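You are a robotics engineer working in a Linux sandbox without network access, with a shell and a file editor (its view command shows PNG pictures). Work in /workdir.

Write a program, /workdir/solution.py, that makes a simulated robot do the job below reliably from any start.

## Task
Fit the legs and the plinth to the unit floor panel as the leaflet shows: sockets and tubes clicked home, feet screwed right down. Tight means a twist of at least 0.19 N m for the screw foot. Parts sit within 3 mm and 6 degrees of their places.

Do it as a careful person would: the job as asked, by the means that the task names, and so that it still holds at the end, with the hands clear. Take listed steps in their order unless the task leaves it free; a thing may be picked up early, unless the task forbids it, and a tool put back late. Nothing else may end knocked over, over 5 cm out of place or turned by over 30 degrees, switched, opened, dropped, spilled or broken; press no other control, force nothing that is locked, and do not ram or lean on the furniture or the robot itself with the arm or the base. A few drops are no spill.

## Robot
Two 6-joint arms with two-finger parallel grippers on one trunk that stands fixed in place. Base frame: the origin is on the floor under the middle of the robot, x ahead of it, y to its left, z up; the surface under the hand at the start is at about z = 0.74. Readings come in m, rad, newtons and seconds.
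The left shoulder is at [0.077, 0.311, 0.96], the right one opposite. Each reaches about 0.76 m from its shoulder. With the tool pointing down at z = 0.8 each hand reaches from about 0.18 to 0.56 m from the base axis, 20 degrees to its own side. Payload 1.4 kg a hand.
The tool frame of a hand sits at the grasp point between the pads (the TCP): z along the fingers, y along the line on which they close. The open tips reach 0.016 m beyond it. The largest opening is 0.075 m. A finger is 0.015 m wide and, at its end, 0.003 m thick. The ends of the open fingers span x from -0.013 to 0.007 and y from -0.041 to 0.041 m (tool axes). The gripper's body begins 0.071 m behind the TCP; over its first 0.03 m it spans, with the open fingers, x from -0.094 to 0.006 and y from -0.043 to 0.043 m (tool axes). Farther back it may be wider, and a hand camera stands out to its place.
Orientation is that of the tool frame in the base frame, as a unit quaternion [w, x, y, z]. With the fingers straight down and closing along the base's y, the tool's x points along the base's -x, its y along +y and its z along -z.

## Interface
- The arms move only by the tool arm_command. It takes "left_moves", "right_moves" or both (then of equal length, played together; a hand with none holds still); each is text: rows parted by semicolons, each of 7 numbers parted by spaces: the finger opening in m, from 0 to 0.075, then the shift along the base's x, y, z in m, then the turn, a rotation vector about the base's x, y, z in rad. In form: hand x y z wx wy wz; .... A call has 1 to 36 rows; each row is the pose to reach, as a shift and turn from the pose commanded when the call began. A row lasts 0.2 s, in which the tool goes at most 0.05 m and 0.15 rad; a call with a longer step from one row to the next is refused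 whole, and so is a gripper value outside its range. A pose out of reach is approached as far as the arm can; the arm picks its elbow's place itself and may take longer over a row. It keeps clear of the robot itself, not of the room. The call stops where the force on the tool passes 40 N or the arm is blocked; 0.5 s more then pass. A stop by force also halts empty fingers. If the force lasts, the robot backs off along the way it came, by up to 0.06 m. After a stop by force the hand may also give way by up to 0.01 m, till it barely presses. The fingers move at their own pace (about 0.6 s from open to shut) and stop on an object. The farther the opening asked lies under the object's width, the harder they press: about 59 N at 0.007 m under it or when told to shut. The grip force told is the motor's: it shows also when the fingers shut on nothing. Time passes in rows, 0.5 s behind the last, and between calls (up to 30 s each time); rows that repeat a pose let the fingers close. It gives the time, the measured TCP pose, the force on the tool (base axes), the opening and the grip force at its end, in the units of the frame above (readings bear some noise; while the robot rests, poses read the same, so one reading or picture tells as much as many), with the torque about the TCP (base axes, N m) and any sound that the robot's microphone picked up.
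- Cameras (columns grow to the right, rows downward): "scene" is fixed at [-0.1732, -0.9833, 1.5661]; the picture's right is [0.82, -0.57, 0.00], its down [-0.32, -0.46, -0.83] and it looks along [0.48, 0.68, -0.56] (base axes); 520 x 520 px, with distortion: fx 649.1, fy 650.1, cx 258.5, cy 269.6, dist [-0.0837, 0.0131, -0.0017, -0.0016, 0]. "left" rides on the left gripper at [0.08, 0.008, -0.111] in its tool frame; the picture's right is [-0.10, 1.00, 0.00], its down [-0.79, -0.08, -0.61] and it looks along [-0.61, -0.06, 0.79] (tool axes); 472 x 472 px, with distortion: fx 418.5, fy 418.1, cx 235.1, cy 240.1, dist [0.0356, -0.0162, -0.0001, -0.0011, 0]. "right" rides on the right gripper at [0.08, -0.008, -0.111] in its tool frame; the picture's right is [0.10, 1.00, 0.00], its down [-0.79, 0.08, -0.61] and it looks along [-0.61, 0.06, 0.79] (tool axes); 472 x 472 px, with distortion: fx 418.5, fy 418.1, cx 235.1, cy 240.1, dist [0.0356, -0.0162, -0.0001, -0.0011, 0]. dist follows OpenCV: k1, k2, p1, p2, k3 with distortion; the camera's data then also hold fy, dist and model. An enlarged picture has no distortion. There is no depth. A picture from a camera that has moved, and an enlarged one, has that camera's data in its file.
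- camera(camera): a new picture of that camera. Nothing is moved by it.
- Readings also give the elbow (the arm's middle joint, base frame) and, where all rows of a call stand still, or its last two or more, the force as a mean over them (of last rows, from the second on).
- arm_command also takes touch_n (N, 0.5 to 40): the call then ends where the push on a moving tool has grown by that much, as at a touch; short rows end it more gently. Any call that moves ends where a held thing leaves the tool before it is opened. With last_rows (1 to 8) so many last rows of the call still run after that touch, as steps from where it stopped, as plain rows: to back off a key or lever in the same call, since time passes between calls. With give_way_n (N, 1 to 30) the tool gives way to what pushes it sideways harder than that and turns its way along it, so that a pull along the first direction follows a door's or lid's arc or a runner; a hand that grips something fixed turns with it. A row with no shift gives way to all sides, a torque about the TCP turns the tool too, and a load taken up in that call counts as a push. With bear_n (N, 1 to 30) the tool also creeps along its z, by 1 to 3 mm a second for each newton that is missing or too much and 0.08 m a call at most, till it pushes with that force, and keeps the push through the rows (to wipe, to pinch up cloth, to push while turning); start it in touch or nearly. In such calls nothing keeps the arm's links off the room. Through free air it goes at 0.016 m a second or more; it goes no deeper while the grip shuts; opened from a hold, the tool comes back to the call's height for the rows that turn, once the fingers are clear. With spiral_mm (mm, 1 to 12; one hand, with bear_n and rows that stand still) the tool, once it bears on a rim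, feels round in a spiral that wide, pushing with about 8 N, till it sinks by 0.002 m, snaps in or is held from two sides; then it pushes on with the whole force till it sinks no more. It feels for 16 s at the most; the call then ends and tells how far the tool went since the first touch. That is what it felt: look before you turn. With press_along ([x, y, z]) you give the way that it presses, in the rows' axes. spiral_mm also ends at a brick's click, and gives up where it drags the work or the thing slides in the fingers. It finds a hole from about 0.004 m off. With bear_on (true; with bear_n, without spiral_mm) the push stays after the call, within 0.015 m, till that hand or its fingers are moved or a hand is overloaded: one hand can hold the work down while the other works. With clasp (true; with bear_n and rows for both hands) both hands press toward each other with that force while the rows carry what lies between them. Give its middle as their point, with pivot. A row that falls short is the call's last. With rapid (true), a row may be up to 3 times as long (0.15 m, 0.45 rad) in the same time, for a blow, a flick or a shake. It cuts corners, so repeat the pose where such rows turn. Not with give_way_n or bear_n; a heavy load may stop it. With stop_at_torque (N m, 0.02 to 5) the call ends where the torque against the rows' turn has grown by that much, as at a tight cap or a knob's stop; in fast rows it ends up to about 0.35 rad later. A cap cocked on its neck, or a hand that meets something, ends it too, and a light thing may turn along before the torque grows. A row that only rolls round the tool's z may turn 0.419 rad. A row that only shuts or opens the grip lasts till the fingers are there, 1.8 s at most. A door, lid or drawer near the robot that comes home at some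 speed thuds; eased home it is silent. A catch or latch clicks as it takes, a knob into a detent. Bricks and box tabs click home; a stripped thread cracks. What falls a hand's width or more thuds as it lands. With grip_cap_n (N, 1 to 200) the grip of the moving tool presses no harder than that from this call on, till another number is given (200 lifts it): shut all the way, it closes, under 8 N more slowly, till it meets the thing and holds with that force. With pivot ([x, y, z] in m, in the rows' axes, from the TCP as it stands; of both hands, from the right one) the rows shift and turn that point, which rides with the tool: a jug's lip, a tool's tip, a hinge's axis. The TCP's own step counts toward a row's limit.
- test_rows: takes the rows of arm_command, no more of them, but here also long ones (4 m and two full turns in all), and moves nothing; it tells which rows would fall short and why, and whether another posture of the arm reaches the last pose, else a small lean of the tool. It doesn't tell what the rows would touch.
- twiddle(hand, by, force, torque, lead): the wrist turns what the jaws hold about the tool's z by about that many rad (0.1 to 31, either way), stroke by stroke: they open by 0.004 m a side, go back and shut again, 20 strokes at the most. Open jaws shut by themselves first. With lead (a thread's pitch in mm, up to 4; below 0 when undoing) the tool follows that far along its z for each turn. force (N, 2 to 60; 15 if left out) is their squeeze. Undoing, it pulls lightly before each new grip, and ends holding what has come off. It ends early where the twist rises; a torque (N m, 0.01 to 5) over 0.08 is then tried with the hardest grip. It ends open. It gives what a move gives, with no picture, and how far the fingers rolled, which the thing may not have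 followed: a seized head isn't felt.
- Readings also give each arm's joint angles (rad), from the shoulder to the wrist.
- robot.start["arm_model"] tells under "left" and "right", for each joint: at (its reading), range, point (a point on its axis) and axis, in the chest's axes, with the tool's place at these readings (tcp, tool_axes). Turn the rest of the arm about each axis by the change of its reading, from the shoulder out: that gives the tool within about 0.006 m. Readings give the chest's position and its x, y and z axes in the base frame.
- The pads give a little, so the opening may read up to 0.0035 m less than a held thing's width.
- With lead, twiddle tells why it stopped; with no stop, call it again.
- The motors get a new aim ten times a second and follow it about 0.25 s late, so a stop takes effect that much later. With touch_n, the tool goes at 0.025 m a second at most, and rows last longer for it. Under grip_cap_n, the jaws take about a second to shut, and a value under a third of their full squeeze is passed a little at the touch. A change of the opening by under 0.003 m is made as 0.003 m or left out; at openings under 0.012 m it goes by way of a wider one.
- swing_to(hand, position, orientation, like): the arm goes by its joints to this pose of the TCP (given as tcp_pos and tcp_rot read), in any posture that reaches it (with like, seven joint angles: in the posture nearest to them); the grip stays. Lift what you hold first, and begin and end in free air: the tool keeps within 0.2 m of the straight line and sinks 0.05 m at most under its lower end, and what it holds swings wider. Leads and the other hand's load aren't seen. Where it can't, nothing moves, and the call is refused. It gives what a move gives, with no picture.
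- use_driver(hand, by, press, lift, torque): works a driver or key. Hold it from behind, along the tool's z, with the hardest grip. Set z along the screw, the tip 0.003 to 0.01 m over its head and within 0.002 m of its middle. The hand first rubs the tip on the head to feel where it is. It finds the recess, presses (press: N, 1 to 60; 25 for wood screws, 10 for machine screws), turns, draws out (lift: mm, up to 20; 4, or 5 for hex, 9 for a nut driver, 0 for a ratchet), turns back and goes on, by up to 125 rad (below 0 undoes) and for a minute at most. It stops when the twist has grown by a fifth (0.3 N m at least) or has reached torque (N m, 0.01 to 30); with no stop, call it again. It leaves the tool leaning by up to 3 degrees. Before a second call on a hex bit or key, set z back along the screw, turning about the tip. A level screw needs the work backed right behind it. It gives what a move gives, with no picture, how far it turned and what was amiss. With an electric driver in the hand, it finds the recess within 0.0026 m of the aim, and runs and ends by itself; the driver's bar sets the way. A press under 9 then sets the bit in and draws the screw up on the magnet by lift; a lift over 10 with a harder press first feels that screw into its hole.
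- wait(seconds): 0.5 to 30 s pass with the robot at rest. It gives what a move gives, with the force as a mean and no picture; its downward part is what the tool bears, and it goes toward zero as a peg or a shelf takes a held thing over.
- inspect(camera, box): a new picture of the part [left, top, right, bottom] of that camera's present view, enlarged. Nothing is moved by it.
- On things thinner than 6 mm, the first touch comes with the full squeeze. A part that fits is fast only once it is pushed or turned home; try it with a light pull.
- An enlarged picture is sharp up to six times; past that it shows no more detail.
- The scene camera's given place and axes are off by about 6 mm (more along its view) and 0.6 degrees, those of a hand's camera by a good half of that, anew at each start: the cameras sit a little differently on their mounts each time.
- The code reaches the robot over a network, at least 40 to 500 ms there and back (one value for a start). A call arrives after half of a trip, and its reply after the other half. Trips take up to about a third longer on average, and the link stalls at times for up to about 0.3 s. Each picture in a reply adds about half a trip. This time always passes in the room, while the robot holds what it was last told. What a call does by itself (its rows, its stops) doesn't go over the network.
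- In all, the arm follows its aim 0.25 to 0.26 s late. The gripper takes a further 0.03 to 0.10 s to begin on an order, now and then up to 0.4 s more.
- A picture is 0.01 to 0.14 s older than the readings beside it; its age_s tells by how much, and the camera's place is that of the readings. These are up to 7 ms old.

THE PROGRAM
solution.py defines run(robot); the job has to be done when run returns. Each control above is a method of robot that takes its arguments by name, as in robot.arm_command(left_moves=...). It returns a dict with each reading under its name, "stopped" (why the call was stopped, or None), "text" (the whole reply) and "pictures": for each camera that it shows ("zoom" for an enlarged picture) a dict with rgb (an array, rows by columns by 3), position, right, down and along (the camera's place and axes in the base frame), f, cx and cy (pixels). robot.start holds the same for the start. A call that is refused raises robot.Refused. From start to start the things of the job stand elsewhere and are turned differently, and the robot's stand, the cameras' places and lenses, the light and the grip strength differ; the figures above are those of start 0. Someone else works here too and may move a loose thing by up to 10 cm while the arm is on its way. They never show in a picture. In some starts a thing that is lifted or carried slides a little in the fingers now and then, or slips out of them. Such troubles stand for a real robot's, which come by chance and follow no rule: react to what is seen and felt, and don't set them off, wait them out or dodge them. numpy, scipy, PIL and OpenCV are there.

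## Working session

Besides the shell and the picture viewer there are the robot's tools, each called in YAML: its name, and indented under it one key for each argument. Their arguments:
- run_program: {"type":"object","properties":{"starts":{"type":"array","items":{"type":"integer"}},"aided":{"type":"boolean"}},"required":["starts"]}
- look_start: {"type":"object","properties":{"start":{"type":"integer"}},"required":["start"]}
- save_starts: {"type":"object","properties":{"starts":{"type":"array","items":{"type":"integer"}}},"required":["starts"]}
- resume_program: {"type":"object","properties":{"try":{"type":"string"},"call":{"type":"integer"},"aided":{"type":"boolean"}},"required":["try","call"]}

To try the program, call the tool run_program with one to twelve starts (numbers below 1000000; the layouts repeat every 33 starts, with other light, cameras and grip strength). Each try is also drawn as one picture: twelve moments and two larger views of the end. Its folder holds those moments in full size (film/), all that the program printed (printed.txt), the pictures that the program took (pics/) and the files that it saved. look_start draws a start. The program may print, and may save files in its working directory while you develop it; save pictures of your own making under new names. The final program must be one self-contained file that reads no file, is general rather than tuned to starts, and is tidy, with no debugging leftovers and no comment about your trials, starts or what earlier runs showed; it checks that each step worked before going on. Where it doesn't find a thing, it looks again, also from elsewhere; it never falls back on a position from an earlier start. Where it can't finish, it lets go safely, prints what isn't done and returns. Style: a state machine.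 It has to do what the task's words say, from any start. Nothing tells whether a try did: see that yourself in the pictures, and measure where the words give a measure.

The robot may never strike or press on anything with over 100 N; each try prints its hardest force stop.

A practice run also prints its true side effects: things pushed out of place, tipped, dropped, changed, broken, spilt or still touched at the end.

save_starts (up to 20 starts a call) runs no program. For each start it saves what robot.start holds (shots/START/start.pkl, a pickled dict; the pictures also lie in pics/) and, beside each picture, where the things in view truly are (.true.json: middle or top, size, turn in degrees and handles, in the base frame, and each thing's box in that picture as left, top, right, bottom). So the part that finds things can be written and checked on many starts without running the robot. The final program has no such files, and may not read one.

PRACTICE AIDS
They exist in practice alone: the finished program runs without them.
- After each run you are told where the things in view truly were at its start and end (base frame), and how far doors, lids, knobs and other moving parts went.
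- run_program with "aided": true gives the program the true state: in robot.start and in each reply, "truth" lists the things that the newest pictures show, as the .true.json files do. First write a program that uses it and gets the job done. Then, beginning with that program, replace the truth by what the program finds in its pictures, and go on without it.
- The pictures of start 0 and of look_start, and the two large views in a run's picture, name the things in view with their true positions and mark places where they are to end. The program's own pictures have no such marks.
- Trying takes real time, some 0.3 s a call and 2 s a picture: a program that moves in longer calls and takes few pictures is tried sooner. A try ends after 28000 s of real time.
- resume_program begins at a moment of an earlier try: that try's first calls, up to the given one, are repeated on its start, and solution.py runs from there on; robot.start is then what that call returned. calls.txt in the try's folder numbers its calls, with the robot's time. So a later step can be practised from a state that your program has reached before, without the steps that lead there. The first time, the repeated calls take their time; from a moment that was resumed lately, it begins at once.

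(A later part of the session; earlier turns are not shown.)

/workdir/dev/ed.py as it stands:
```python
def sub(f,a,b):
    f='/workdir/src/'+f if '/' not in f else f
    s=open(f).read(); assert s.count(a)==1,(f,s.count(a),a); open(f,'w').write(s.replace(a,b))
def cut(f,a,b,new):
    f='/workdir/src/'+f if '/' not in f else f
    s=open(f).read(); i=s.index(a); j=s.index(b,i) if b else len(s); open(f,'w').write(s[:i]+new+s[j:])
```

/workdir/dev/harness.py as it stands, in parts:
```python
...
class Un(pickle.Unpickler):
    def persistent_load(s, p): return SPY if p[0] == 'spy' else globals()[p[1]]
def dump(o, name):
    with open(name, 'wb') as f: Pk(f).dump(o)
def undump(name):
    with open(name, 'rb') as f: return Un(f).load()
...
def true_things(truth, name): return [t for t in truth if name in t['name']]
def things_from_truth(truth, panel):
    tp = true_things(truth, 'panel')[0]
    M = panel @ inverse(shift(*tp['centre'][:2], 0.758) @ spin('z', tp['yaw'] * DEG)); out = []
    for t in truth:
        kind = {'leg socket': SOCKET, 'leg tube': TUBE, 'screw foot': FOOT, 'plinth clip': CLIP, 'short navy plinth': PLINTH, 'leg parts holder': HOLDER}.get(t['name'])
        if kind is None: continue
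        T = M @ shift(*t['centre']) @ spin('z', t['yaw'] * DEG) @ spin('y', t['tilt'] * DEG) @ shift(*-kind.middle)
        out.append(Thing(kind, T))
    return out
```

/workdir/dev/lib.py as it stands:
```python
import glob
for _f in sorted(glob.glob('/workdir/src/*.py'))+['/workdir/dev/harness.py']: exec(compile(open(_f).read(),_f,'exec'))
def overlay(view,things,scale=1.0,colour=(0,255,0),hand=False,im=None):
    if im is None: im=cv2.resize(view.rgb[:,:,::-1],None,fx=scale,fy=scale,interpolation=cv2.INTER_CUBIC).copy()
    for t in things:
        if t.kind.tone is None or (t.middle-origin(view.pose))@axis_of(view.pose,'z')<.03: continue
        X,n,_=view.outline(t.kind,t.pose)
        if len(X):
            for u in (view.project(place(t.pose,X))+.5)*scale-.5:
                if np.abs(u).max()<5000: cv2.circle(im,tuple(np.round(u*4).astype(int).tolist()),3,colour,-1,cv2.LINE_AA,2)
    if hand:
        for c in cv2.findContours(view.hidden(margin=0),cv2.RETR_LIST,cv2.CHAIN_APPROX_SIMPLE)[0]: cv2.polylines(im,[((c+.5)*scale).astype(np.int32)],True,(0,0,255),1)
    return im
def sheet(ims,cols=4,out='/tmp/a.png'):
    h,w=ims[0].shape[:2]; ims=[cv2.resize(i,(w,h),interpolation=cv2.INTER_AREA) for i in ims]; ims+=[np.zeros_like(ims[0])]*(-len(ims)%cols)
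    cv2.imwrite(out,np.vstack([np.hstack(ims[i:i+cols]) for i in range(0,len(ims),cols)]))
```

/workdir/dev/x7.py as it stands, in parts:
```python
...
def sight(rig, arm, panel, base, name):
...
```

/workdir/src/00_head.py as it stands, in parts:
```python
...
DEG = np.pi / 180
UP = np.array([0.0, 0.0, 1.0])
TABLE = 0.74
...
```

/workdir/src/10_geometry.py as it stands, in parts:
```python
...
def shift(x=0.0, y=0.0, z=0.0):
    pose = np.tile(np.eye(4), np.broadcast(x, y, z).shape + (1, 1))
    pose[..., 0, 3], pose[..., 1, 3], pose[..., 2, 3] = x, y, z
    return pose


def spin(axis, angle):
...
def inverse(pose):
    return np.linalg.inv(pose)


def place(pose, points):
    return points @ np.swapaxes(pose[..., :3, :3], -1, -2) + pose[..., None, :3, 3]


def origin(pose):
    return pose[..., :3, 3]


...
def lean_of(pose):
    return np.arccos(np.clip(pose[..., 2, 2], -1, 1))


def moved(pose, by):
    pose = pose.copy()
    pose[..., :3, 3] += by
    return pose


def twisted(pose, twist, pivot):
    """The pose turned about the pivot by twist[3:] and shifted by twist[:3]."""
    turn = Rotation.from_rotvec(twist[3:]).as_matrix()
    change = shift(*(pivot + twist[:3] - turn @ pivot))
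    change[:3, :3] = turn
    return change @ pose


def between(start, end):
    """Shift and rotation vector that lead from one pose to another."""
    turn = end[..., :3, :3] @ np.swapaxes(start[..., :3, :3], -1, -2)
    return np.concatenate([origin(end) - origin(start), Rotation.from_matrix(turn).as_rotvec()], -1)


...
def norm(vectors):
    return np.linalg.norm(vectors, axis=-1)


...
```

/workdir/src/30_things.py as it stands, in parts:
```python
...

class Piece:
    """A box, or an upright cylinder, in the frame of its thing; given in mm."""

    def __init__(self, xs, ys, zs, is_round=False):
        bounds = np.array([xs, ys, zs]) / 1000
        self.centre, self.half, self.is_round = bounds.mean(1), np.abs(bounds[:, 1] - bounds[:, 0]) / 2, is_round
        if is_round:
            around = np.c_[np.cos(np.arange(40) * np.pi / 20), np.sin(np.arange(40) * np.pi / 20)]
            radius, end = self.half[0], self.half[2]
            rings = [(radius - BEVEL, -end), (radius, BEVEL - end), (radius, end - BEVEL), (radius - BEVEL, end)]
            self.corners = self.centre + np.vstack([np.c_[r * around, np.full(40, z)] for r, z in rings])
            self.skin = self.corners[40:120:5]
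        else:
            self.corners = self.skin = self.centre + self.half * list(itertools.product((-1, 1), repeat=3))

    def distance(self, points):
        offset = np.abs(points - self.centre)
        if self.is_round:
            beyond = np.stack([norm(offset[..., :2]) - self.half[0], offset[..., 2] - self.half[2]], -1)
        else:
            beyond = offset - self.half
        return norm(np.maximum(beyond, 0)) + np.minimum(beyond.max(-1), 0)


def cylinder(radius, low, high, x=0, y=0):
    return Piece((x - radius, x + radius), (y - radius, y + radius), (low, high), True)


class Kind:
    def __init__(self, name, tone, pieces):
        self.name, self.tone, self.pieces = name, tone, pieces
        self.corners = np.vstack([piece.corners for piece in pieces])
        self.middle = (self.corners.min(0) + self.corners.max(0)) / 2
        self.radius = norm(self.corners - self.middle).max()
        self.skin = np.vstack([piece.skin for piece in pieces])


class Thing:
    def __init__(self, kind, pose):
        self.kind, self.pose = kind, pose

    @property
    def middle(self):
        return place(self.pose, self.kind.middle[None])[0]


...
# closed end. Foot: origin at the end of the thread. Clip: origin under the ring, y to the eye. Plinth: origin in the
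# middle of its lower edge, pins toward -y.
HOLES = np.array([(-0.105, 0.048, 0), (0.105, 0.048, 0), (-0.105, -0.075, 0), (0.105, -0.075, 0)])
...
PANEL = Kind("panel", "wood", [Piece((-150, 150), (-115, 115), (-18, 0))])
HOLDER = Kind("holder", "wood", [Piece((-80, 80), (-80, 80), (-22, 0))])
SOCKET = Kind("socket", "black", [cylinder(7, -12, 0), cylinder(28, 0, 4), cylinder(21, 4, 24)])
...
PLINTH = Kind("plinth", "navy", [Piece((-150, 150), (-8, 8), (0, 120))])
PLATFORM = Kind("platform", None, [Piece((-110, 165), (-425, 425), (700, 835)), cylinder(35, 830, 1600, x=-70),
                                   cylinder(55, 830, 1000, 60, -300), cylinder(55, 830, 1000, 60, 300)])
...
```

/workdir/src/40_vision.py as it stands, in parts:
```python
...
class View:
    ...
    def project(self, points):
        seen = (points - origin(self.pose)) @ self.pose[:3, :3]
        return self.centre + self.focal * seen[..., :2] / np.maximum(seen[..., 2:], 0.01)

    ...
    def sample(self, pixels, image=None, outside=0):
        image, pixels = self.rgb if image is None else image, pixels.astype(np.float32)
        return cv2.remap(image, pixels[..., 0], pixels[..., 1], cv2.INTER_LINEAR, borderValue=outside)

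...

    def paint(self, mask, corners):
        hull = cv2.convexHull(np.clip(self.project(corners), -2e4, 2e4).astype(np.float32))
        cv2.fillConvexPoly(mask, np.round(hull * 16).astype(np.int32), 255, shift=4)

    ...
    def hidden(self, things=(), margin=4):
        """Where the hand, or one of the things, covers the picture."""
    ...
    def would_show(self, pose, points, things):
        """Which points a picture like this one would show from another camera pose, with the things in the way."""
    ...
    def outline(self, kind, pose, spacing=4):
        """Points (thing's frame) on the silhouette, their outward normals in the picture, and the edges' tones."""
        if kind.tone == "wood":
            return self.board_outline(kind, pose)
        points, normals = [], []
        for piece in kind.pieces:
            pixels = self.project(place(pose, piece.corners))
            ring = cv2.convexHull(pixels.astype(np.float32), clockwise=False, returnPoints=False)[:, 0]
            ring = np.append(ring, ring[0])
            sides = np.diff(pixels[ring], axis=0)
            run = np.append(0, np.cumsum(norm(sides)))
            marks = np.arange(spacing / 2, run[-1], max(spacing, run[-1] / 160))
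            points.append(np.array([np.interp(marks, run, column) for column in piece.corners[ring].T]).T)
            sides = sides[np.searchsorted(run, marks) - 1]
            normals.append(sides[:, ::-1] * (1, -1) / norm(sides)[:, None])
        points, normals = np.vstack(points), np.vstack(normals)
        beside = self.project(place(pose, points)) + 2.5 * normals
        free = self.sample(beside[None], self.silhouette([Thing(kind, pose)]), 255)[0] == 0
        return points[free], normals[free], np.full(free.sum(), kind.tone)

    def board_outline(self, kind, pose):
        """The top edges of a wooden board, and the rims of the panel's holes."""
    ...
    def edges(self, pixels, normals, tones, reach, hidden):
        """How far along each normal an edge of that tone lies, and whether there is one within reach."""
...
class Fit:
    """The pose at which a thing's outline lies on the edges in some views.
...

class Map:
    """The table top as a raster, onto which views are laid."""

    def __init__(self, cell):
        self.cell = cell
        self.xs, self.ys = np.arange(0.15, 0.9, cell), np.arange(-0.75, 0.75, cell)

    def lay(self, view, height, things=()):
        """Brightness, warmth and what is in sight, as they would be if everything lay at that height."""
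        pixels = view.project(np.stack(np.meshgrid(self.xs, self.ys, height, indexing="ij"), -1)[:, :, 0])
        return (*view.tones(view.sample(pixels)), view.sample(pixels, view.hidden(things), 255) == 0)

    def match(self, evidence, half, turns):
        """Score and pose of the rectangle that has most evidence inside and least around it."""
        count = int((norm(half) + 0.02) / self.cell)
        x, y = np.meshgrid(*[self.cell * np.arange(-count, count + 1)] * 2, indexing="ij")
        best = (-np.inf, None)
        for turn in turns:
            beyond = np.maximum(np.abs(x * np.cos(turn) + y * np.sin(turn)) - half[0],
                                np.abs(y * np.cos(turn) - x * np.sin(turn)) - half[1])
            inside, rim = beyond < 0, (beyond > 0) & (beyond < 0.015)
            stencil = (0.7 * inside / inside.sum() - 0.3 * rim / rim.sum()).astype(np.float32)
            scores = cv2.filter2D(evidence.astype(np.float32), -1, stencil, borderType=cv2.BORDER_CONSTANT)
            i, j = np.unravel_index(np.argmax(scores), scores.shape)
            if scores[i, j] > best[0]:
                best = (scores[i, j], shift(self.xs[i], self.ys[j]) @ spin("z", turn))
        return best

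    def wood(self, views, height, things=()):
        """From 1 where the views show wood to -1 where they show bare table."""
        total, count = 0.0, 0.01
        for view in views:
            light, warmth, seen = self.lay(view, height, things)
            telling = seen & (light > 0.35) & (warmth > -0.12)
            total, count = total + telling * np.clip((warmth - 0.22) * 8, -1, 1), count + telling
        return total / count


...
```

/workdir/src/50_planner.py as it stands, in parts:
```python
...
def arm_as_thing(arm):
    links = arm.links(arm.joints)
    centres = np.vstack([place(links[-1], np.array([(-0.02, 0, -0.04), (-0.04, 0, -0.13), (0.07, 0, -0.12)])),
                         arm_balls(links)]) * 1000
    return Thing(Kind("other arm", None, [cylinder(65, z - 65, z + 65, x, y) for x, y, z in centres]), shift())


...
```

View /tmp/a.png

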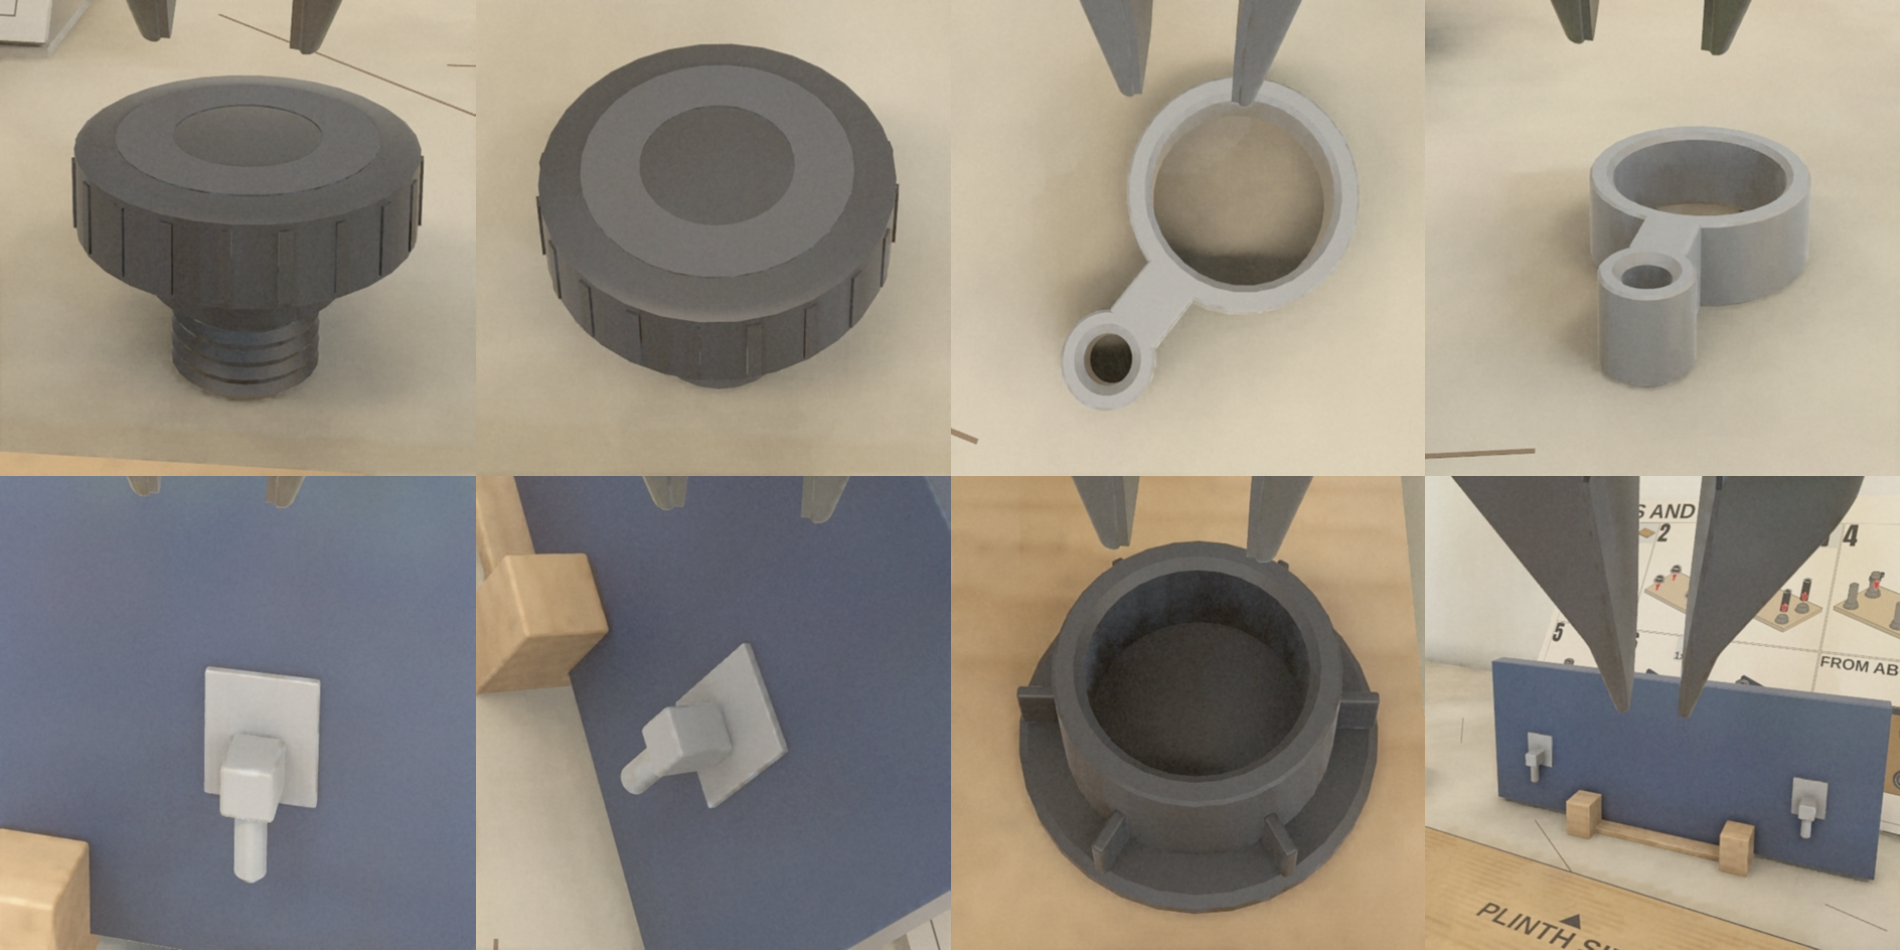

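```bash
cd /workdir; python3 - <<'E'
import sys; sys.path.insert(0,'dev')
from ed import *
f='30_things.py'
cut(f,"BEVEL = ","class Kind",'''class Piece:
    """A box in the frame of its thing, given in mm."""

    def __init__(self, xs, ys, zs):
        bounds = np.array([xs, ys, zs]) / 1000
        self.centre, self.half = bounds.mean(1), np.abs(bounds[:, 1] - bounds[:, 0]) / 2
        self.corners = self.skin = self.centre + self.half * list(itertools.product((-1, 1), repeat=3))

    def beyond(self, offset):
        return offset - self.half

    def distance(self, points):
        beyond = self.beyond(np.abs(points - self.centre))
        return norm(np.maximum(beyond, 0)) + np.minimum(beyond.max(-1), 0)


class Drum(Piece):
    """An upright cylinder; foot and crown say how far in and how far along its two rims are cut back."""

    def __init__(self, radius, low, high, x=0, y=0, foot=(0.6, 0.6), crown=(0.6, 0.6)):
        super().__init__((x - radius, x + radius), (y - radius, y + radius), (low, high))
        around = np.c_[np.cos(np.arange(40) * np.pi / 20), np.sin(np.arange(40) * np.pi / 20)]
        rings = [(radius - foot[0], low), (radius, low + foot[1]), (radius, high - crown[1]), (radius - crown[0], high)]
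        self.corners = np.vstack([np.c_[r * around + (x, y), np.full(40, z)] for r, z in rings]) / 1000
        self.skin = self.corners[40:120:5]

    def beyond(self, offset):
        return np.stack([norm(offset[..., :2]) - self.half[0], offset[..., 2] - self.half[2]], -1)


''')
import re
for g in ('30_things.py','50_planner.py'):
    s=open('src/'+g).read().replace('cylinder(','Drum('); open('src/'+g,'w').write(s)
f='40_vision.py'
sub(f,'''                  "navy":''','''                  "pale": (light, (warm_in > -0.55) & (warm_out < warm_in - 0.25), 0.05),
                  "navy":''')
E
cat > dev/shape.py <<'E'
def fit_shape(build, p0, views, poses, free=(1,1,1,1,1,1), reaches=(30,15,8,5,4,3), prior=3.0, shared=False):
    p=np.array(p0,float); poses=list(poses); free=np.array(free,float)
    for reach in reaches:
        kind=build(p); pts=[]
        for k,v in enumerate(views):
            X,n,t=v.outline(kind,poses[k]); u=v.project(place(poses[k],X)); o,f,_=v.edges(u,n,t,reach,v.hidden(margin=14)); pts.append((u+o[:,None]*n)[f])
        def res(x):
            kind=build(x[:len(p)]); out=[(x[:len(p)]-p0)/prior, x[len(p):]/np.tile([8,8,2,10,10,100],len(views))]
            for k,v in enumerate(views):
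                T=twisted(poses[k],x[len(p)+6*k:][:6]*1e-3*free,origin(poses[k])); H=[cv2.convexHull(v.project(place(T,q.corners)).astype(np.float32)) for q in kind.pieces]
                out.append([max(cv2.pointPolygonTest(h,(float(a),float(b)),True) for h in H) for a,b in pts[k]])
            return np.concatenate(out)
        x0=np.r_[p,np.zeros(6*len(views))]
        def jac(x):
            r=res(x); return np.array([(res(x+0.05*e)-r)/0.05 for e in np.eye(len(x))]).T
        s=least_squares(res,x0,jac,loss='cauchy',f_scale=reach/4,max_nfev=6); p=s.x[:len(p)]
        poses=[twisted(T,s.x[len(p)+6*k:][:6]*1e-3*free,origin(T)) for k,T in enumerate(poses)]
    print(p.round(2),'rms',np.median(np.abs(s.fun)).round(2),[len(q) for q in pts]); return build(p),poses
E
cat > /tmp/v.py <<'E'
exec(open('/workdir/dev/lib.py').read()); exec(open('/workdir/dev/shape.py').read())
cylinder=Drum
Z=undump('runs/021_start0/zooms.pkl'); ims=[]
foot=lambda p: Kind('f','black',[Drum(p[0],0,16,foot=(p[1],p[1])),Drum(p[2],p[3],24),Drum(27.2,p[4],40,crown=(p[5],p[6]),foot=(p[7],p[7]))])
k,P=fit_shape(foot,[12,1.5,16,16,23,7,3.5,.6],[z[0] for z in Z[:2]],[z[1].pose for z in Z[:2]],free=(1,1,1,0.2,0.2,0)); ims+=[overlay(z[0],[Thing(k,T)]) for z,T in zip(Z,P)]; print([between(z[1].pose,T)*1e3 for z,T in zip(Z,P)])
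clip=lambda p: Kind('c','grey',[Drum(21,0,16,foot=(.2,.2),crown=(.2,.2)),Drum(p[0],0,16,y=p[1],foot=(.2,.2),crown=(.2,.2)),Piece((-p[2],p[2]),(19,30),(0,16))])
k,P=fit_shape(clip,[8,36,5],[z[0] for z in Z[2:4]],[z[1].pose for z in Z[2:4]],free=(1,1,1,0.2,0.2,1)); ims+=[overlay(z[0],[Thing(k,T)]) for z,T in zip(Z[2:],P)]; print([between(z[1].pose,T)*1e3 for z,T in zip(Z[2:],P)])
pl=lambda p: Kind('p','navy',[Piece((-150,150),(-p[0]/2,p[0]/2),(0,120))])
k,P=fit_shape(pl,[14],[Z[7][0]],[moved(Z[7][1].pose,[.008,0,0])]); T=P[0]; print(between(Z[7][1].pose,T)*1e3)
def br(p,xs=(-105,105)): return Kind('b','pale',[q for x in xs for q in (Piece((x-p[0],x+p[0]),(-7-1.5,-7),(p[1],p[2])),Piece((x-5,x+5),(-p[3]-5,-7),(p[4],p[5])),Drum(p[6],p[7],p[4]+1,x,-p[3],foot=(1.2,1.5)))])
ims+=[overlay(Z[i][0],[Thing(k,T),Thing(br([10,38,62,19,40,50,3,26]),T)]) for i in (4,5,7)]
sheet([i[::-1,::-1].copy() for i in ims],4); dump(T,'/tmp/T.pkl')
E
python3 /tmp/v.py
```

```text
[11.87  1.58 15.88 15.91 26.94  7.    1.96 -0.03] rms 0.27 [177, 173]
[array([ -5.2198,  -2.5387,   0.468 ,  -7.3187, -32.3619,  -0.1428]), array([ -4.4712,  -2.2128,   1.7149,  -8.522 , -14.5239,  -0.0455])]
[ 7.83 37.35  5.13] rms 0.5 [209, 193]
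[array([-1.3077, -3.0047, -2.6493, -3.5689, -5.1635, 14.2389]), array([ -0.0742,  -5.4625,  -1.7321, -12.1172,   6.1614,   0.6555])]
[-0.02] rms 0.22 [84]
[ -2.8558  -2.2954  -0.9929  -6.9376  -2.2775 -25.0413]
```

View /tmp/a.png

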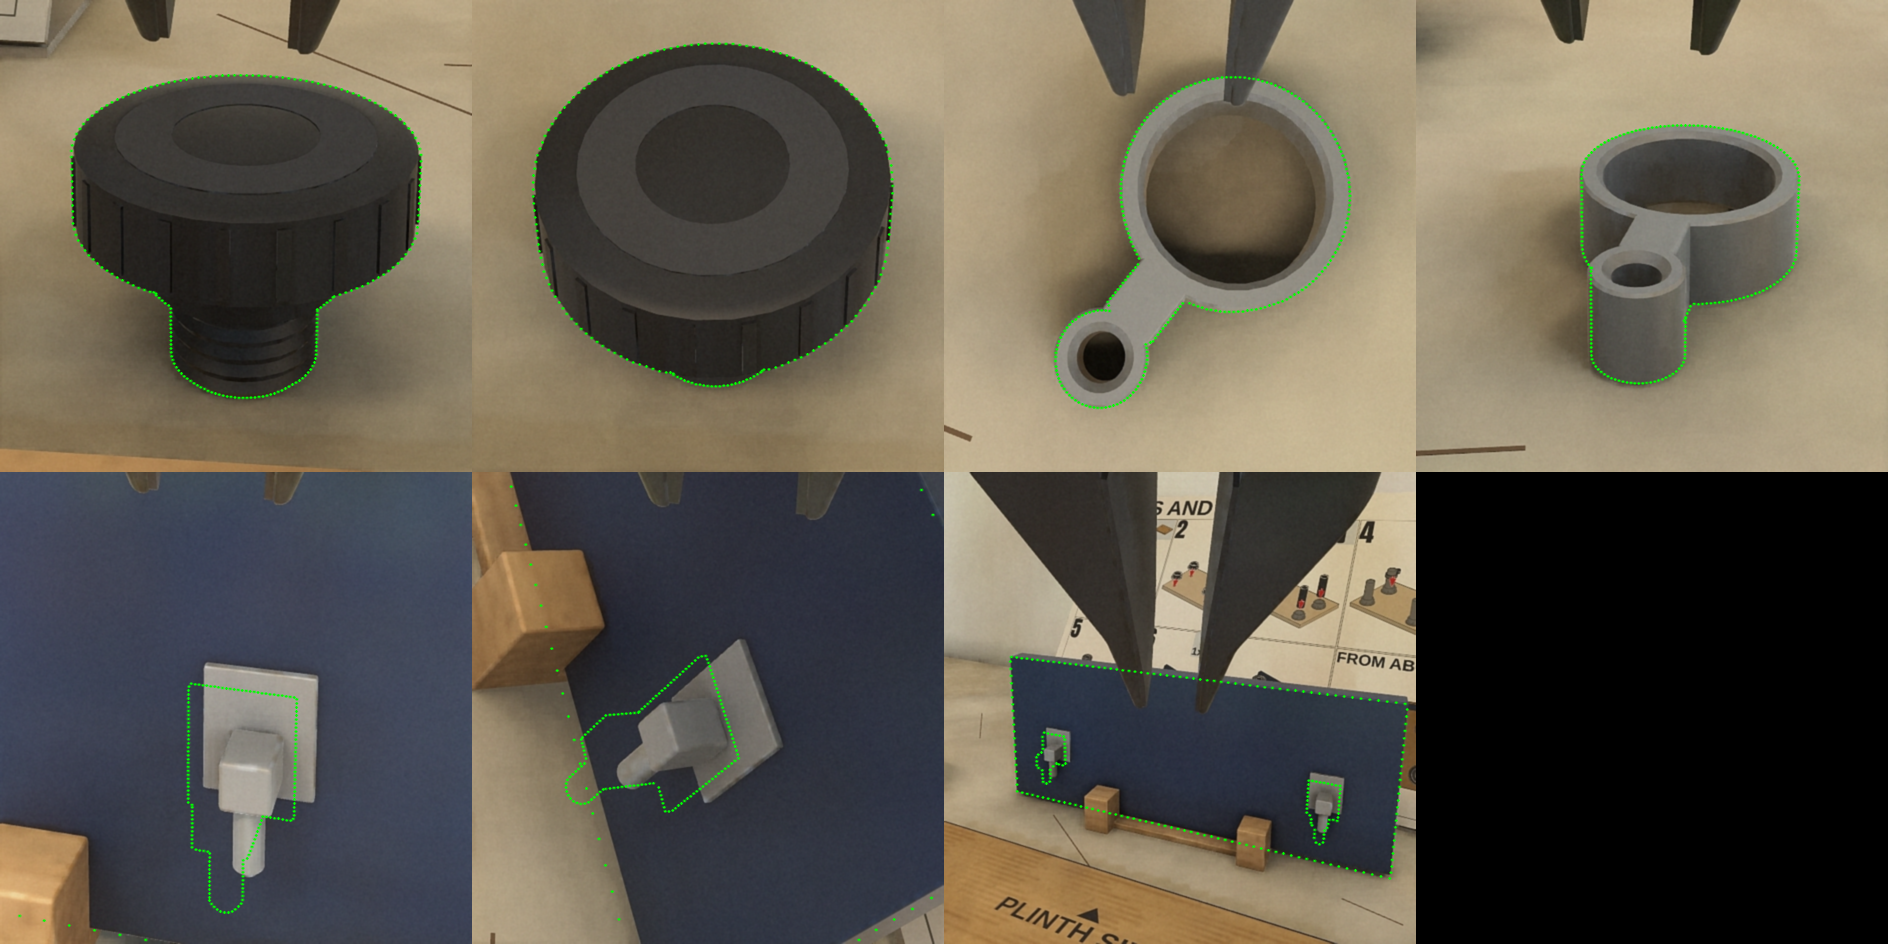

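```bash
cd /workdir; cat > /tmp/v.py <<'E'
exec(open('/workdir/dev/lib.py').read()); exec(open('/workdir/dev/shape.py').read())
Z=undump('runs/021_start0/zooms.pkl'); ims=[]
foot=lambda p: Kind('f','black',[Drum(p[0],0,16,foot=(p[1],p[1])),Drum(p[2],p[3],28),Drum(27.2,p[4],40,crown=(p[5],p[6]),foot=(.2,.2))])
k,P=fit_shape(foot,[12,1.5,16,16,26,7,2.5],[z[0] for z in Z[:2]],[z[1].pose for z in Z[:2]],free=(1,1,1,0,0,0)); print([between(z[1].pose,T)[:3]*1e3 for z,T in zip(Z,P)])
S=[undump(f'runs/018_start0/s{i}_z.pkl') for i in range(4)]; V=[s[0] for s in S]+[Z[6][0]]; P=[shift(*origin(s[1].pose)) for s in S]+[Z[6][1].pose]
sock=lambda p: Kind('s','black',[Drum(28,0,p[0],foot=(p[1],p[1]),crown=(p[1],p[1])),Drum(p[2],3,24,crown=(p[3],p[3]))])
k,Q=fit_shape(sock,[4,.6,21,.6],V,P,free=(1,1,1,0,0,0),reaches=(12,8,5,3,2)); ims+=[overlay(V[4],[Thing(k,Q[4])])]
T=undump('/tmp/T.pkl'); face=Kind('p','navy',[Piece((-150,150),(0,0.01),(0,120))])
def br(p,xs=(-105,105)): return Kind('b','pale',[q for x in xs for q in (Piece((x-p[0],x+p[0]),(-1.5,0),(p[1],p[2])),Piece((x-5,x+5),(-p[3]-5,0),(p[4],p[5])),Drum(p[6],p[7],p[4]+1,x,-p[3],foot=(1.2,1.5)))])
p0=[10,38,64,12,42,52,3,28]
for i in (4,5):
    f=Fit([Z[i][0]],br(p0,(105,)),T,[.005]*3+[0]*3,(40,20,10)); print(between(T,f.pose)*1e3)
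V=[Z[i][0] for i in (4,5)]; k,P=fit_shape(lambda p:br(p,(105,)),p0,V,[Fit([v],br(p0,(105,)),T,[.005]*3+[0]*3,(40,20,10)).pose for v in V],free=(1,1,1,0,0,0),reaches=(15,8,5,4,3)); print([place(inverse(T),origin(q)[None])*1e3 for q in P])
ims+=[overlay(v,[Thing(k,q)]) for v,q in zip(V,P)]
k2=Kind('b','pale',k.pieces); v=Z[7][0]
for dx in (0,-0.21):
    f=Fit([v],k2,T@shift(dx),[.0005,.004,.004,0,0,0],(8,5,3,2)); print(place(inverse(T@shift(dx)),origin(f.pose)[None])*1e3,f.share)
ims+=[overlay(v,[Thing(face,T),Thing(k2,f.pose)])]
sheet([i[::-1,::-1].copy() for i in ims],4)
E
python3 /tmp/v.py
```

```text
[11.85  1.97 16.08 16.08 26.34  7.    1.28] rms 0.51 [183, 173]
[array([-5.3829, -2.4   , -0.1084]), array([-3.9844, -1.922 ,  0.3852])]
[ 2.48 -0.48 21.58  1.76] rms 0.18 [76, 81, 71, 80, 151]
[ 2.043  -2.1791 -1.7546  0.      0.      0.    ]
[ 4.9944  1.9754 -3.1991  0.      0.      0.    ]
[11.44 36.78 63.7   9.53 40.71 50.34  3.18 25.05] rms 0.18 [135, 97]
[array([[-0.3752, 11.1259, -6.4248]]), array([[-4.2441,  7.6586, -6.1141]])]
[[0.8807 0.0239 0.9041]] 0.5957446808510638
[[-0.5498  0.0918  0.7319]] 0.9487179487179487
```

View /tmp/a.png

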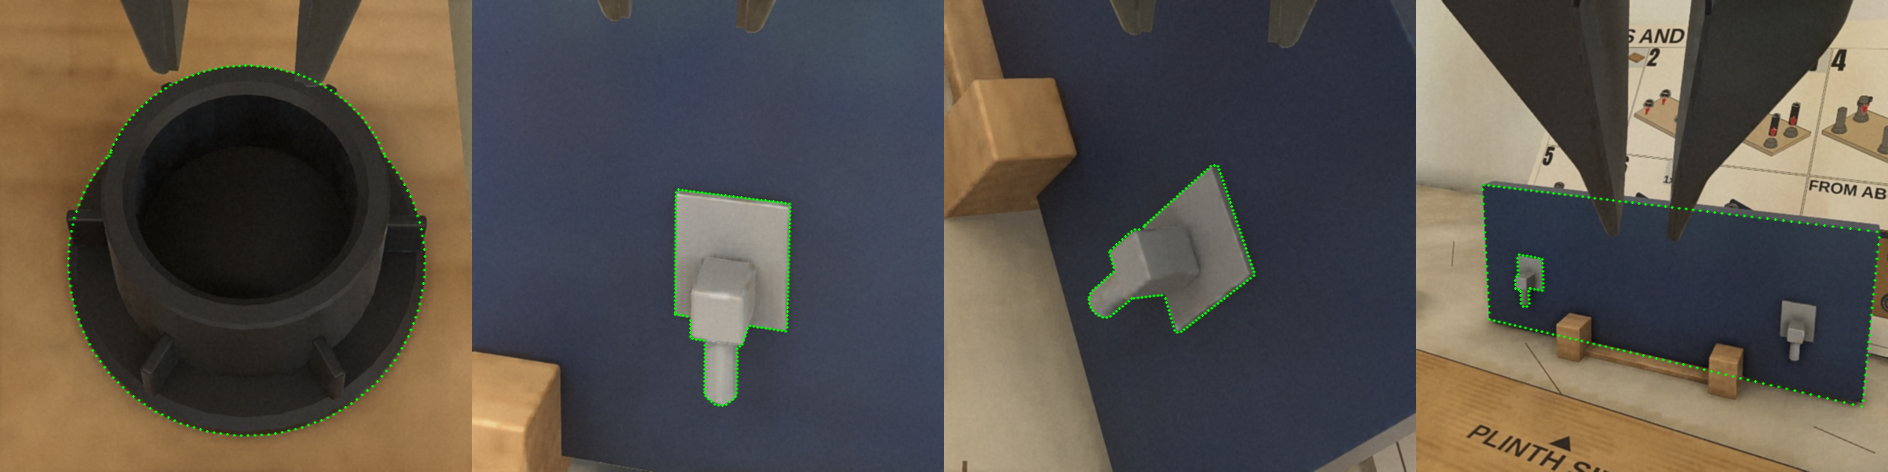

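```bash
cd /workdir
python3 - <<'E'
import sys; sys.path.insert(0,'dev')
from ed import *
f='30_things.py'
cut(f,"class Kind","class Thing",'''class Kind:
    """A sort of thing. looks: the parts of it whose outlines show in pictures; rests: the tilts at which it lies still."""

    def __init__(self, name, tone, pieces, rests=(0,), looks=None):
        self.name, self.tone, self.pieces, self.rests, self.looks = name, tone, pieces, rests, looks or [self]
        self.corners = np.vstack([piece.corners for piece in pieces])
        self.middle = (self.corners.min(0) + self.corners.max(0)) / 2
        self.radius = norm(self.corners - self.middle).max()
        self.skin = np.vstack([piece.skin for piece in pieces])

    def resting(self, x, y, floor, yaw=0.0, tilt=0.0):
        """The pose on a floor, with the middle over x, y."""
        pose = spin("z", yaw) @ spin("y", tilt) @ shift(*-self.middle)
        return moved(pose, (x, y, floor - place(pose, self.corners)[:, 2].min()))


''')
cut(f,"HOLDER = ","PLATFORM = ",'''SOCKET = Kind("socket", "black", [Drum(7, -12, 0), Drum(28, 0, 3.2, foot=(0, 0), crown=(0, 0)),
                                  Drum(21.1, 3, 24, crown=(1, 1))], (0, 30, 109, 180))
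TUBE = Kind("tube", "black", [Drum(16, 0, 100)], (0, 90))
FOOT = Kind("foot", "black", [Drum(11.9, 0, 16, foot=(1.8, 1.8)), Drum(16, 16, 27),
                              Drum(27.2, 26.5, 40, foot=(0.2, 0.2), crown=(7, 1.6))], (0, 59, 90, 180))
CLIP = Kind("clip", "grey", [Drum(20.8, 0, 16, foot=(0.2, 0.2), crown=(0.2, 0.2)), Piece((-5, 5), (19, 31), (0, 16)),
                             Drum(7.75, 0, 16, y=37, foot=(0.2, 0.2), crown=(0.2, 0.2))])
BRACKETS = Kind("brackets", "pale", [piece for x in (-105, 105) for piece in (
    Piece((x - 11, x + 11), (-1.5, 0), (38, 64)), Piece((x - 4.8, x + 4.8), (-14.3, 0), (41.5, 51)),
    Drum(3, 26.3, 42, x, -9.5, foot=(1.2, 1.5)))])
PLINTH = Kind("plinth", "navy", [Piece((-150, 150), (0, 16), (0, 120))] + BRACKETS.pieces,
              looks=[Kind("face", "navy", [Piece((-150, 150), (0, 0.01), (0, 120))]), BRACKETS])
''')
sub(f,"middle of its lower edge, pins toward -y.","middle of its face's lower edge, pins toward -y.")
f='40_vision.py'
sub(f,'''            return self.board_outline(kind, pose)
''','''            return self.board_outline(kind, pose)
        if len(kind.looks) > 1:
            return [np.concatenate(column) for column in zip(*[self.outline(part, pose) for part in kind.looks])]
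''')
sub(f,'''    def paint(self''','''    def evidence(self, rgb, tone):
        """From 1 for colours of that tone to -1 for others."""
        light, warmth = self.tones(rgb)
        if tone == "navy":
            return np.clip(6 * (-0.55 - warmth), -1, 1)
        if tone == "black":
            return np.clip(np.minimum(8 * (0.47 - light), 10 * np.minimum(0.2 - warmth, warmth + 0.6)), -1, 1)
        table = np.median(np.append(warmth[(light > 0.6) & (np.abs(warmth) < 0.2)], 0))
        return np.clip(np.minimum(20 * np.minimum(table - 0.07 - warmth, warmth + 0.55), 10 * (light - 0.3)), -1, 1)

    def paint(self''')
cut(f,"class Map","    def match",'''class Map:
    """A raster at some height over the table, onto which views are laid as if all they show lay at that height."""

    def __init__(self, cell, height, middle=(0.53, 0.0), half=(0.38, 0.8)):
        self.cell, self.height = cell, height
        self.xs, self.ys = (middle[k] + cell * np.arange(-round(half[k] / cell), round(half[k] / cell) + 1) for k in (0, 1))
        self.points = np.stack(np.meshgrid(self.xs, self.ys, height, indexing="ij"), -1)[:, :, 0]

    def lay(self, view, things=()):
        """The colours, and what is in sight."""
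        pixels = view.project(self.points)
        return view.sample(pixels), view.sample(pixels, view.hidden(things), 255) == 0

    def shadow(self, view, things):
        """What the things cover, seen from the view."""
        mask, eye = np.zeros(self.points.shape[:2], np.uint8), origin(view.pose)
        for thing in things:
            for piece in thing.kind.pieces:
                rays = place(thing.pose, piece.corners) - eye
                cells = (eye + rays * (self.height - eye[2]) / np.minimum(rays[:, 2:], -0.01) - self.points[0, 0]) / self.cell
                hull = cv2.convexHull(np.ascontiguousarray(cells[:, 1::-1], np.float32))
                cv2.fillConvexPoly(mask, np.round(hull * 16).astype(np.int32), 1, shift=4)
        return mask

''')
cut(f,"    def wood(",None,'''    def wood(self, views, things=()):
        """From 1 where the views show wood to -1 where they show bare table."""
        total, count = 0.0, 0.01
        for view in views:
            rgb, seen = self.lay(view, things)
            light, warmth = view.tones(rgb)
            telling = seen & (light > 0.35) & (warmth > -0.12)
            total, count = total + telling * np.clip((warmth - 0.22) * 8, -1, 1), count + telling
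        return total / count


def colour_cast(views):
    """How warm the bare table looks to the camera of these views."""
    table, tones = Map(0.008, TABLE, (0.5, 0), (0.16, 0.5)), []
    for view in views:
        rgb, seen = table.lay(view)
        light, warmth = view.tones(rgb)
        tones.append(warmth[seen & (light > 0.55)] + view.cast)
    tones = np.concatenate(tones)
    levels = np.arange(-0.3, 0.9, 0.01)
    near = [np.mean(np.abs(tones[:, None] - levels - above) < within, 0) for above, within in ((0, 0.04), (0.47, 0.12))]
    return float(levels[np.argmax(near[0] * (near[1] + 0.02))])
''')
E
cat > src/45_finding.py <<'E'
# ---------------------------------------------------------------- finding the loose things

SEARCHES = {"navy": (0.007, (0.06,), [PLINTH]), "black": (0.0025, (0.018, 0.07), [SOCKET, TUBE, FOOT]),
            "grey": (0.002, (0.011,), [CLIP])}
CLIP_HOLE = Kind("hole", None, [Drum(15, 14, 16)])


def find_boards(views, area, panel):
    """The wooden holders beside the panel, as boxes."""
    table = Map(0.004, TABLE + 0.02, *area)
    beside = PANEL.pieces[0].distance(place(inverse(panel), table.points)) > 0.008
    wood = cv2.morphologyEx((beside & (table.wood(views) > 0.2)).astype(np.uint8), cv2.MORPH_OPEN, np.ones((3, 3)))
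    boards = []
    for contour in cv2.findContours(wood, cv2.RETR_EXTERNAL, cv2.CHAIN_APPROX_SIMPLE)[0]:
        (column, row), (wide, long), angle = cv2.minAreaRect(contour)
        x, y = 500 * table.cell * (np.array([long, wide]) + 1)
        if x * y > 400 and max(x, y) < 120:
            kind = Kind("holder", "wood", [Piece((-x, x), (-y, y), (-22, 0 if min(x, y) > 55 else 10))])
            pose = shift(table.xs[0] + row * table.cell, table.ys[0] + column * table.cell, TABLE + 0.022)
            boards.append(Thing(kind, pose @ spin("z", -angle * DEG)))
    return boards


def in_front(things, view, point):
    """The things, other than boards, that may hide the point in the view or be taken for what stands there."""
    eye = origin(view.pose)
    return [thing for thing in things if thing.kind.tone in ("black", "grey") or thing.kind is PLATFORM
            or thing.kind is PLINTH and norm(thing.middle - eye) < norm(point - eye) + 0.05]


def spots_of(tone, views, area, things):
    """Points at which most views show that tone, the clearest first."""
    cell, heights, _ = SEARCHES[tone]
    spots = []
    for height in heights:
        table, total, count = Map(1.6 * cell, TABLE + height, *area), 0.0, 1.0
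        for view in views:
            rgb, seen = table.lay(view, in_front(things, view, origin(view.pose)))
            weight = seen * np.minimum(0.45 / norm(table.points - origin(view.pose)), 1.3) ** 3
            total, count = total + weight * view.evidence(rgb, tone), count + weight
        votes = (total / count).astype(np.float32)
        votes = cv2.GaussianBlur(np.maximum(votes, 0), (0, 0), 3.5 if tone == "grey" else 2)
        peaks = (votes == cv2.dilate(votes, np.ones((11, 11)))) & (votes > (0.08 if tone == "grey" else 0.3))
        spots += list(zip(votes[peaks], table.points[peaks]))
    return [point for _, point in sorted(spots, key=lambda spot: -spot[0])]


def best_views(views, point, things, count=5):
    """The nearest views that show the point, from different sides."""
    chosen, rays = [], []
    for view in sorted(views, key=lambda view: norm(point - origin(view.pose))):
        ray = (point - origin(view.pose)) / norm(point - origin(view.pose))
        if len(chosen) < count and all(ray @ other < np.cos(8 * DEG) for other in rays):
            if view.would_show(view.pose, point[None], [thing for thing in things if thing.kind is PLINTH])[0]:
                chosen, rays = chosen + [view], rays + [ray]
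    return chosen


def floors_at(point, things):
    """The heights of what a thing near the point may lie on: the table, or the top of a board."""
    floors, inside = [], False
    for board in (thing for thing in things if thing.kind.tone == "wood"):
        beyond = np.max(np.abs(place(inverse(board.pose), point[None])[0, :2]) - board.kind.pieces[0].half[:2])
        floors, inside = floors + [board.pose[2, 3]] * int(beyond < 0.01), inside or beyond < -0.02
    return floors + [TABLE] * (not inside)


def guesses(kind, point, floors):
    """The ways in which a thing of that kind may lie at the point."""
    for floor, tilt in itertools.product(floors, kind.rests):
        turns = {PLINTH: range(-140, -39, 5), CLIP: range(0, 360, 15)}.get(kind, [0])
        if tilt % 180:
            turns = range(0, 180, 12) if kind is TUBE else range(0, 360, 30)
        for turn in turns:
            yield Thing(kind, kind.resting(*point[:2], floor, turn * DEG, tilt * DEG))
        if floor > TABLE and not tilt and kind in (SOCKET, FOOT):
            yield Thing(kind, kind.resting(*point[:2], floor - 2 * kind.pieces[0].half[2]))


def freedom(thing, far=0.01):
    """How far a thing that lies still may be off its pose, for a Fit."""
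    turns = thing.kind.tone != "black" or 0.2 < lean_of(thing.pose) < np.pi - 0.2
    return [far, far, 0.002, 0.015, 0.015, 12 * far * turns]


def agreement(thing, views, things):
    """The share of a thing's outline that lies on edges in the views."""
    fits = [Fit([view], thing.kind, thing.pose, [0.002] * 3 + [0.01] * 3, (5, 3), in_front(things, view, thing.middle))
            for view in views]
    return sum(fit.matched for fit in fits) / max(sum(fit.shown for fit in fits), 80)


def identify(tone, point, views, things):
    """The thing of that tone at the point, and how well it agrees with the views."""
    cell, _, kinds = SEARCHES[tone]
    views = best_views(views, point, things)
    patch, layers = Map(cell, point[2], point, (48 * cell,) * 2), []
    for view in views:
        rgb, seen = patch.lay(view, in_front(things, view, point))
        layers.append(np.pad(seen * view.evidence(rgb, tone), 14).astype(np.float32))
    ranked = []
    for kind in kinds * (len(views) > 1):
        for guess in guesses(kind, point, floors_at(point, things)):
            scores = 0.0
            for view, layer in zip(views, layers):
                stencil = patch.shadow(view, [guess]).astype(np.float32)
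                if kind is CLIP:
                    stencil *= 1 - patch.shadow(view, [Thing(CLIP_HOLE, guess.pose)])
                slant = (view.pose[2, 3] - point[2]) / norm(origin(view.pose) - point)
                scores = scores + slant * cv2.matchTemplate(layer, stencil, cv2.TM_CCORR)
            by = (np.array(np.unravel_index(np.argmax(scores), scores.shape)) - 14) * cell
            ranked.append((scores.max(), Thing(kind, moved(guess.pose, (*by, 0)))))
    ranked.sort(key=lambda entry: -entry[0])
    best = (0.0, None)
    for score, thing in ranked[:4]:
        if score > max(0.8 * ranked[0][0], 30):
            near = [other for other in things if other.kind.tone == "black" and norm(other.middle - point) < 0.2]
            thing.pose = Fit(views, thing.kind, thing.pose, freedom(thing), (10, 6, 4), near).pose
            best = max(best, (agreement(thing, views, things) * (score / ranked[0][0]) ** 0.5, thing), key=lambda b: b[0])
    return best


def overlaps(thing, things):
    points = place(thing.pose, np.array([piece.centre for piece in thing.kind.pieces]))
    return any(piece.distance(place(inverse(other.pose), points)).min() < 0.006
               for other in things if other.kind.tone in ("black", "grey", "navy") for piece in other.kind.pieces)


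def find_things(views, area, known, wanted):
    """The things in an area (middle and half size) beside the known ones; wanted: at most so many of each kind."""
    found = []
    for tone, (_, _, kinds) in SEARCHES.items():
        def lacking(kind):
            return wanted.get(kind, 0) > sum(thing.kind is kind for thing in found)

        for least in (0.75, 0.6, 0.45):
            for point in spots_of(tone, views, area, known + found)[:24] if any(map(lacking, kinds)) else ():
                if any(map(lacking, kinds)) and not overlaps(Thing(CLIP_HOLE, shift(*point - 0.015 * UP)), known + found):
                    quality, thing = identify(tone, point, views, known + found)
                    if quality > least and lacking(thing.kind) and not overlaps(thing, known + found):
                        thing.quality = quality
                        found.append(thing)
    return found
E
sed -i "s/'leg parts holder': HOLDER/'leg parts holder': HOLDER_/; s/^def things_from_truth/HOLDER_ = Kind('holder', 'wood', [Piece((-80, 80), (-80, 80), (-22, 0))])\ndef things_from_truth/" dev/harness.py
python3 - <<'E'
s=open('/workdir/dev/harness.py').read()
s=s.replace("else globals()[p[1]]","else globals().get(p[1], Drum)")
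open('/workdir/dev/harness.py','w').write(s)
E
cat > /tmp/d.py <<'E'
exec(open('/workdir/dev/lib.py').read())
for s in map(int,sys.argv[1:]):
    rig,panel,truth,n=undump(f'runs/020_start{s}/cal.pkl'); t0=time.process_time(); known=[Thing(PLATFORM,shift()),Thing(PANEL,panel)]
    area=(origin(panel)[:2]+(0.07,0),(0.27,0.64)); boards=find_boards(rig.views,area,panel)
    F=find_things(rig.views,area,known+boards,{PLINTH:1,SOCKET:4,TUBE:4,FOOT:4,CLIP:2}); TT=things_from_truth(truth,panel)
    print(s,'cpu',round(time.process_time()-t0),'boards',[(origin(b.pose)[:2].round(2).tolist(),(b.kind.pieces[0].half[:2]*2000).round().tolist()) for b in boards])
    o=[]
    for t in F:
        m=min(TT,key=lambda u:norm(u.middle-t.middle)); d=norm(m.middle-t.middle)*1e3
        o.append(f"{t.kind.name}{lean_of(t.pose)/DEG:.0f} q{t.quality:.2f} "+(f"d{d:.0f}" if m.kind is t.kind and d<20 and abs(lean_of(m.pose)-lean_of(t.pose))<0.2 else f"??{t.middle.round(2)}"))
    print('  ',len(F),'; '.join(o),flush=True); dump((F,boards),f'/tmp/found{s}.pkl')
E
python3 /tmp/d.py 0 4 7 & python3 /tmp/d.py 11 12 15 19; wait
```

```text
0 cpu 12 boards [([0.69, -0.02], [151.0, 49.0]), ([0.53, 0.26], [173.0, 176.0]), ([0.51, -0.28], [184.0, 172.0])]
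   13 plinth1 q0.68 d5; socket0 q0.94 d5; socket0 q0.95 d6; socket0 q0.83 d2; foot1 q0.84 d5; socket0 q0.93 d3; tube90 q0.76 d0; foot0 q0.86 d3; tube91 q0.80 d6; tube90 q0.84 d2; tube89 q0.86 d7; clip0 q0.81 d7; clip0 q0.76 d5
4 cpu 9 boards [([0.83, -0.17], [68.0, 48.0]), ([0.65, 0.02], [152.0, 44.0]), ([0.53, 0.31], [171.0, 171.0]), ([0.52, -0.22], [168.0, 172.0])]
   15 plinth1 q0.51 d2; socket0 q0.90 d8; socket0 q0.89 d1; socket1 q0.91 d3; socket1 q0.95 d2; foot1 q1.00 d2; tube91 q0.96 d5; tube1 q0.88 d3; foot0 q0.98 d6; foot0 q0.89 d2; tube0 q1.00 d3; foot0 q0.82 d9; tube90 q0.71 d5; clip0 q0.82 d5; clip0 q0.81 d2
11 cpu 25 boards [([0.63, -0.17], [152.0, 48.0]), ([0.47, -0.41], [172.0, 168.0]), ([0.47, 0.12], [164.0, 180.0])]
   14 plinth0 q0.56 d4; socket0 q0.76 d5; foot59 q0.76 d3; foot0 q1.00 d5; tube0 q0.76 d1; tube90 q0.87 d7; foot1 q0.90 d3; socket1 q0.94 d2; tube91 q0.86 d6; socket0 q0.63 d5; tube1 q0.73 d2; socket0 q0.90 d2; foot59 q0.54 d4; clip0 q0.79 d7
7 cpu 16 boards [([0.76, -0.16], [56.0, 40.0]), ([0.62, -0.02], [57.0, 154.0]), ([0.45, -0.26], [173.0, 172.0]), ([0.41, 0.24], [172.0, 168.0])]
   12 socket0 q0.80 d2; socket0 q0.90 d2; socket0 q0.93 d7; socket30 q0.91 d5; foot1 q0.98 d8; foot1 q0.99 d6; tube89 q0.96 d2; tube90 q0.98 d1; tube90 q0.86 d8; tube91 q0.93 d4; clip0 q0.69 d6; clip0 q0.74 d7
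12 cpu 16 boards [([0.66, -0.09], [153.0, 49.0]), ([0.54, 0.2], [168.0, 168.0]), ([0.52, -0.33], [172.0, 176.0])]
   13 socket1 q0.84 d5; socket1 q0.87 d4; socket0 q0.95 d4; socket1 q0.81 d2; foot0 q0.99 d5; tube90 q0.85 d1; foot0 q0.86 d4; tube0 q0.98 d2; tube91 q0.91 d2; foot1 q0.83 d4; tube90 q0.69 d3; clip0 q0.81 d3; clip0 q0.47 d8
15 cpu 11 boards [([0.68, -0.1], [97.0, 150.0]), ([0.54, 0.17], [168.0, 168.0]), ([0.53, -0.37], [168.0, 172.0])]
   14 plinth1 q0.66 d2; socket1 q0.92 d4; socket30 q0.83 d2; socket0 q0.94 d4; socket0 q0.92 d4; foot1 q0.99 d3; foot0 q0.98 d7; tube89 q0.79 d5; tube90 q0.90 d0; foot1 q0.99 d5; tube89 q1.00 d5; tube90 q0.90 d2; clip1 q0.75 d7; clip0 q0.74 d7
19 cpu 9 boards [([0.88, -0.13], [68.0, 28.0]), ([0.71, -0.04], [154.0, 56.0]), ([0.58, -0.3], [172.0, 176.0]), ([0.57, 0.22], [172.0, 180.0])]
   14 socket1 q0.81 d5; socket0 q0.80 d2; tube0 q0.89 d2; foot1 q0.99 d6; foot1 q0.80 d4; foot0 q0.91 d1; foot0 q0.85 d10; tube91 q0.98 d1; tube90 q0.80 d7; tube90 q0.82 d1; socket30 q0.67 d3; socket0 q0.73 d4; clip1 q0.76 d4; clip1 q0.79 d7
```

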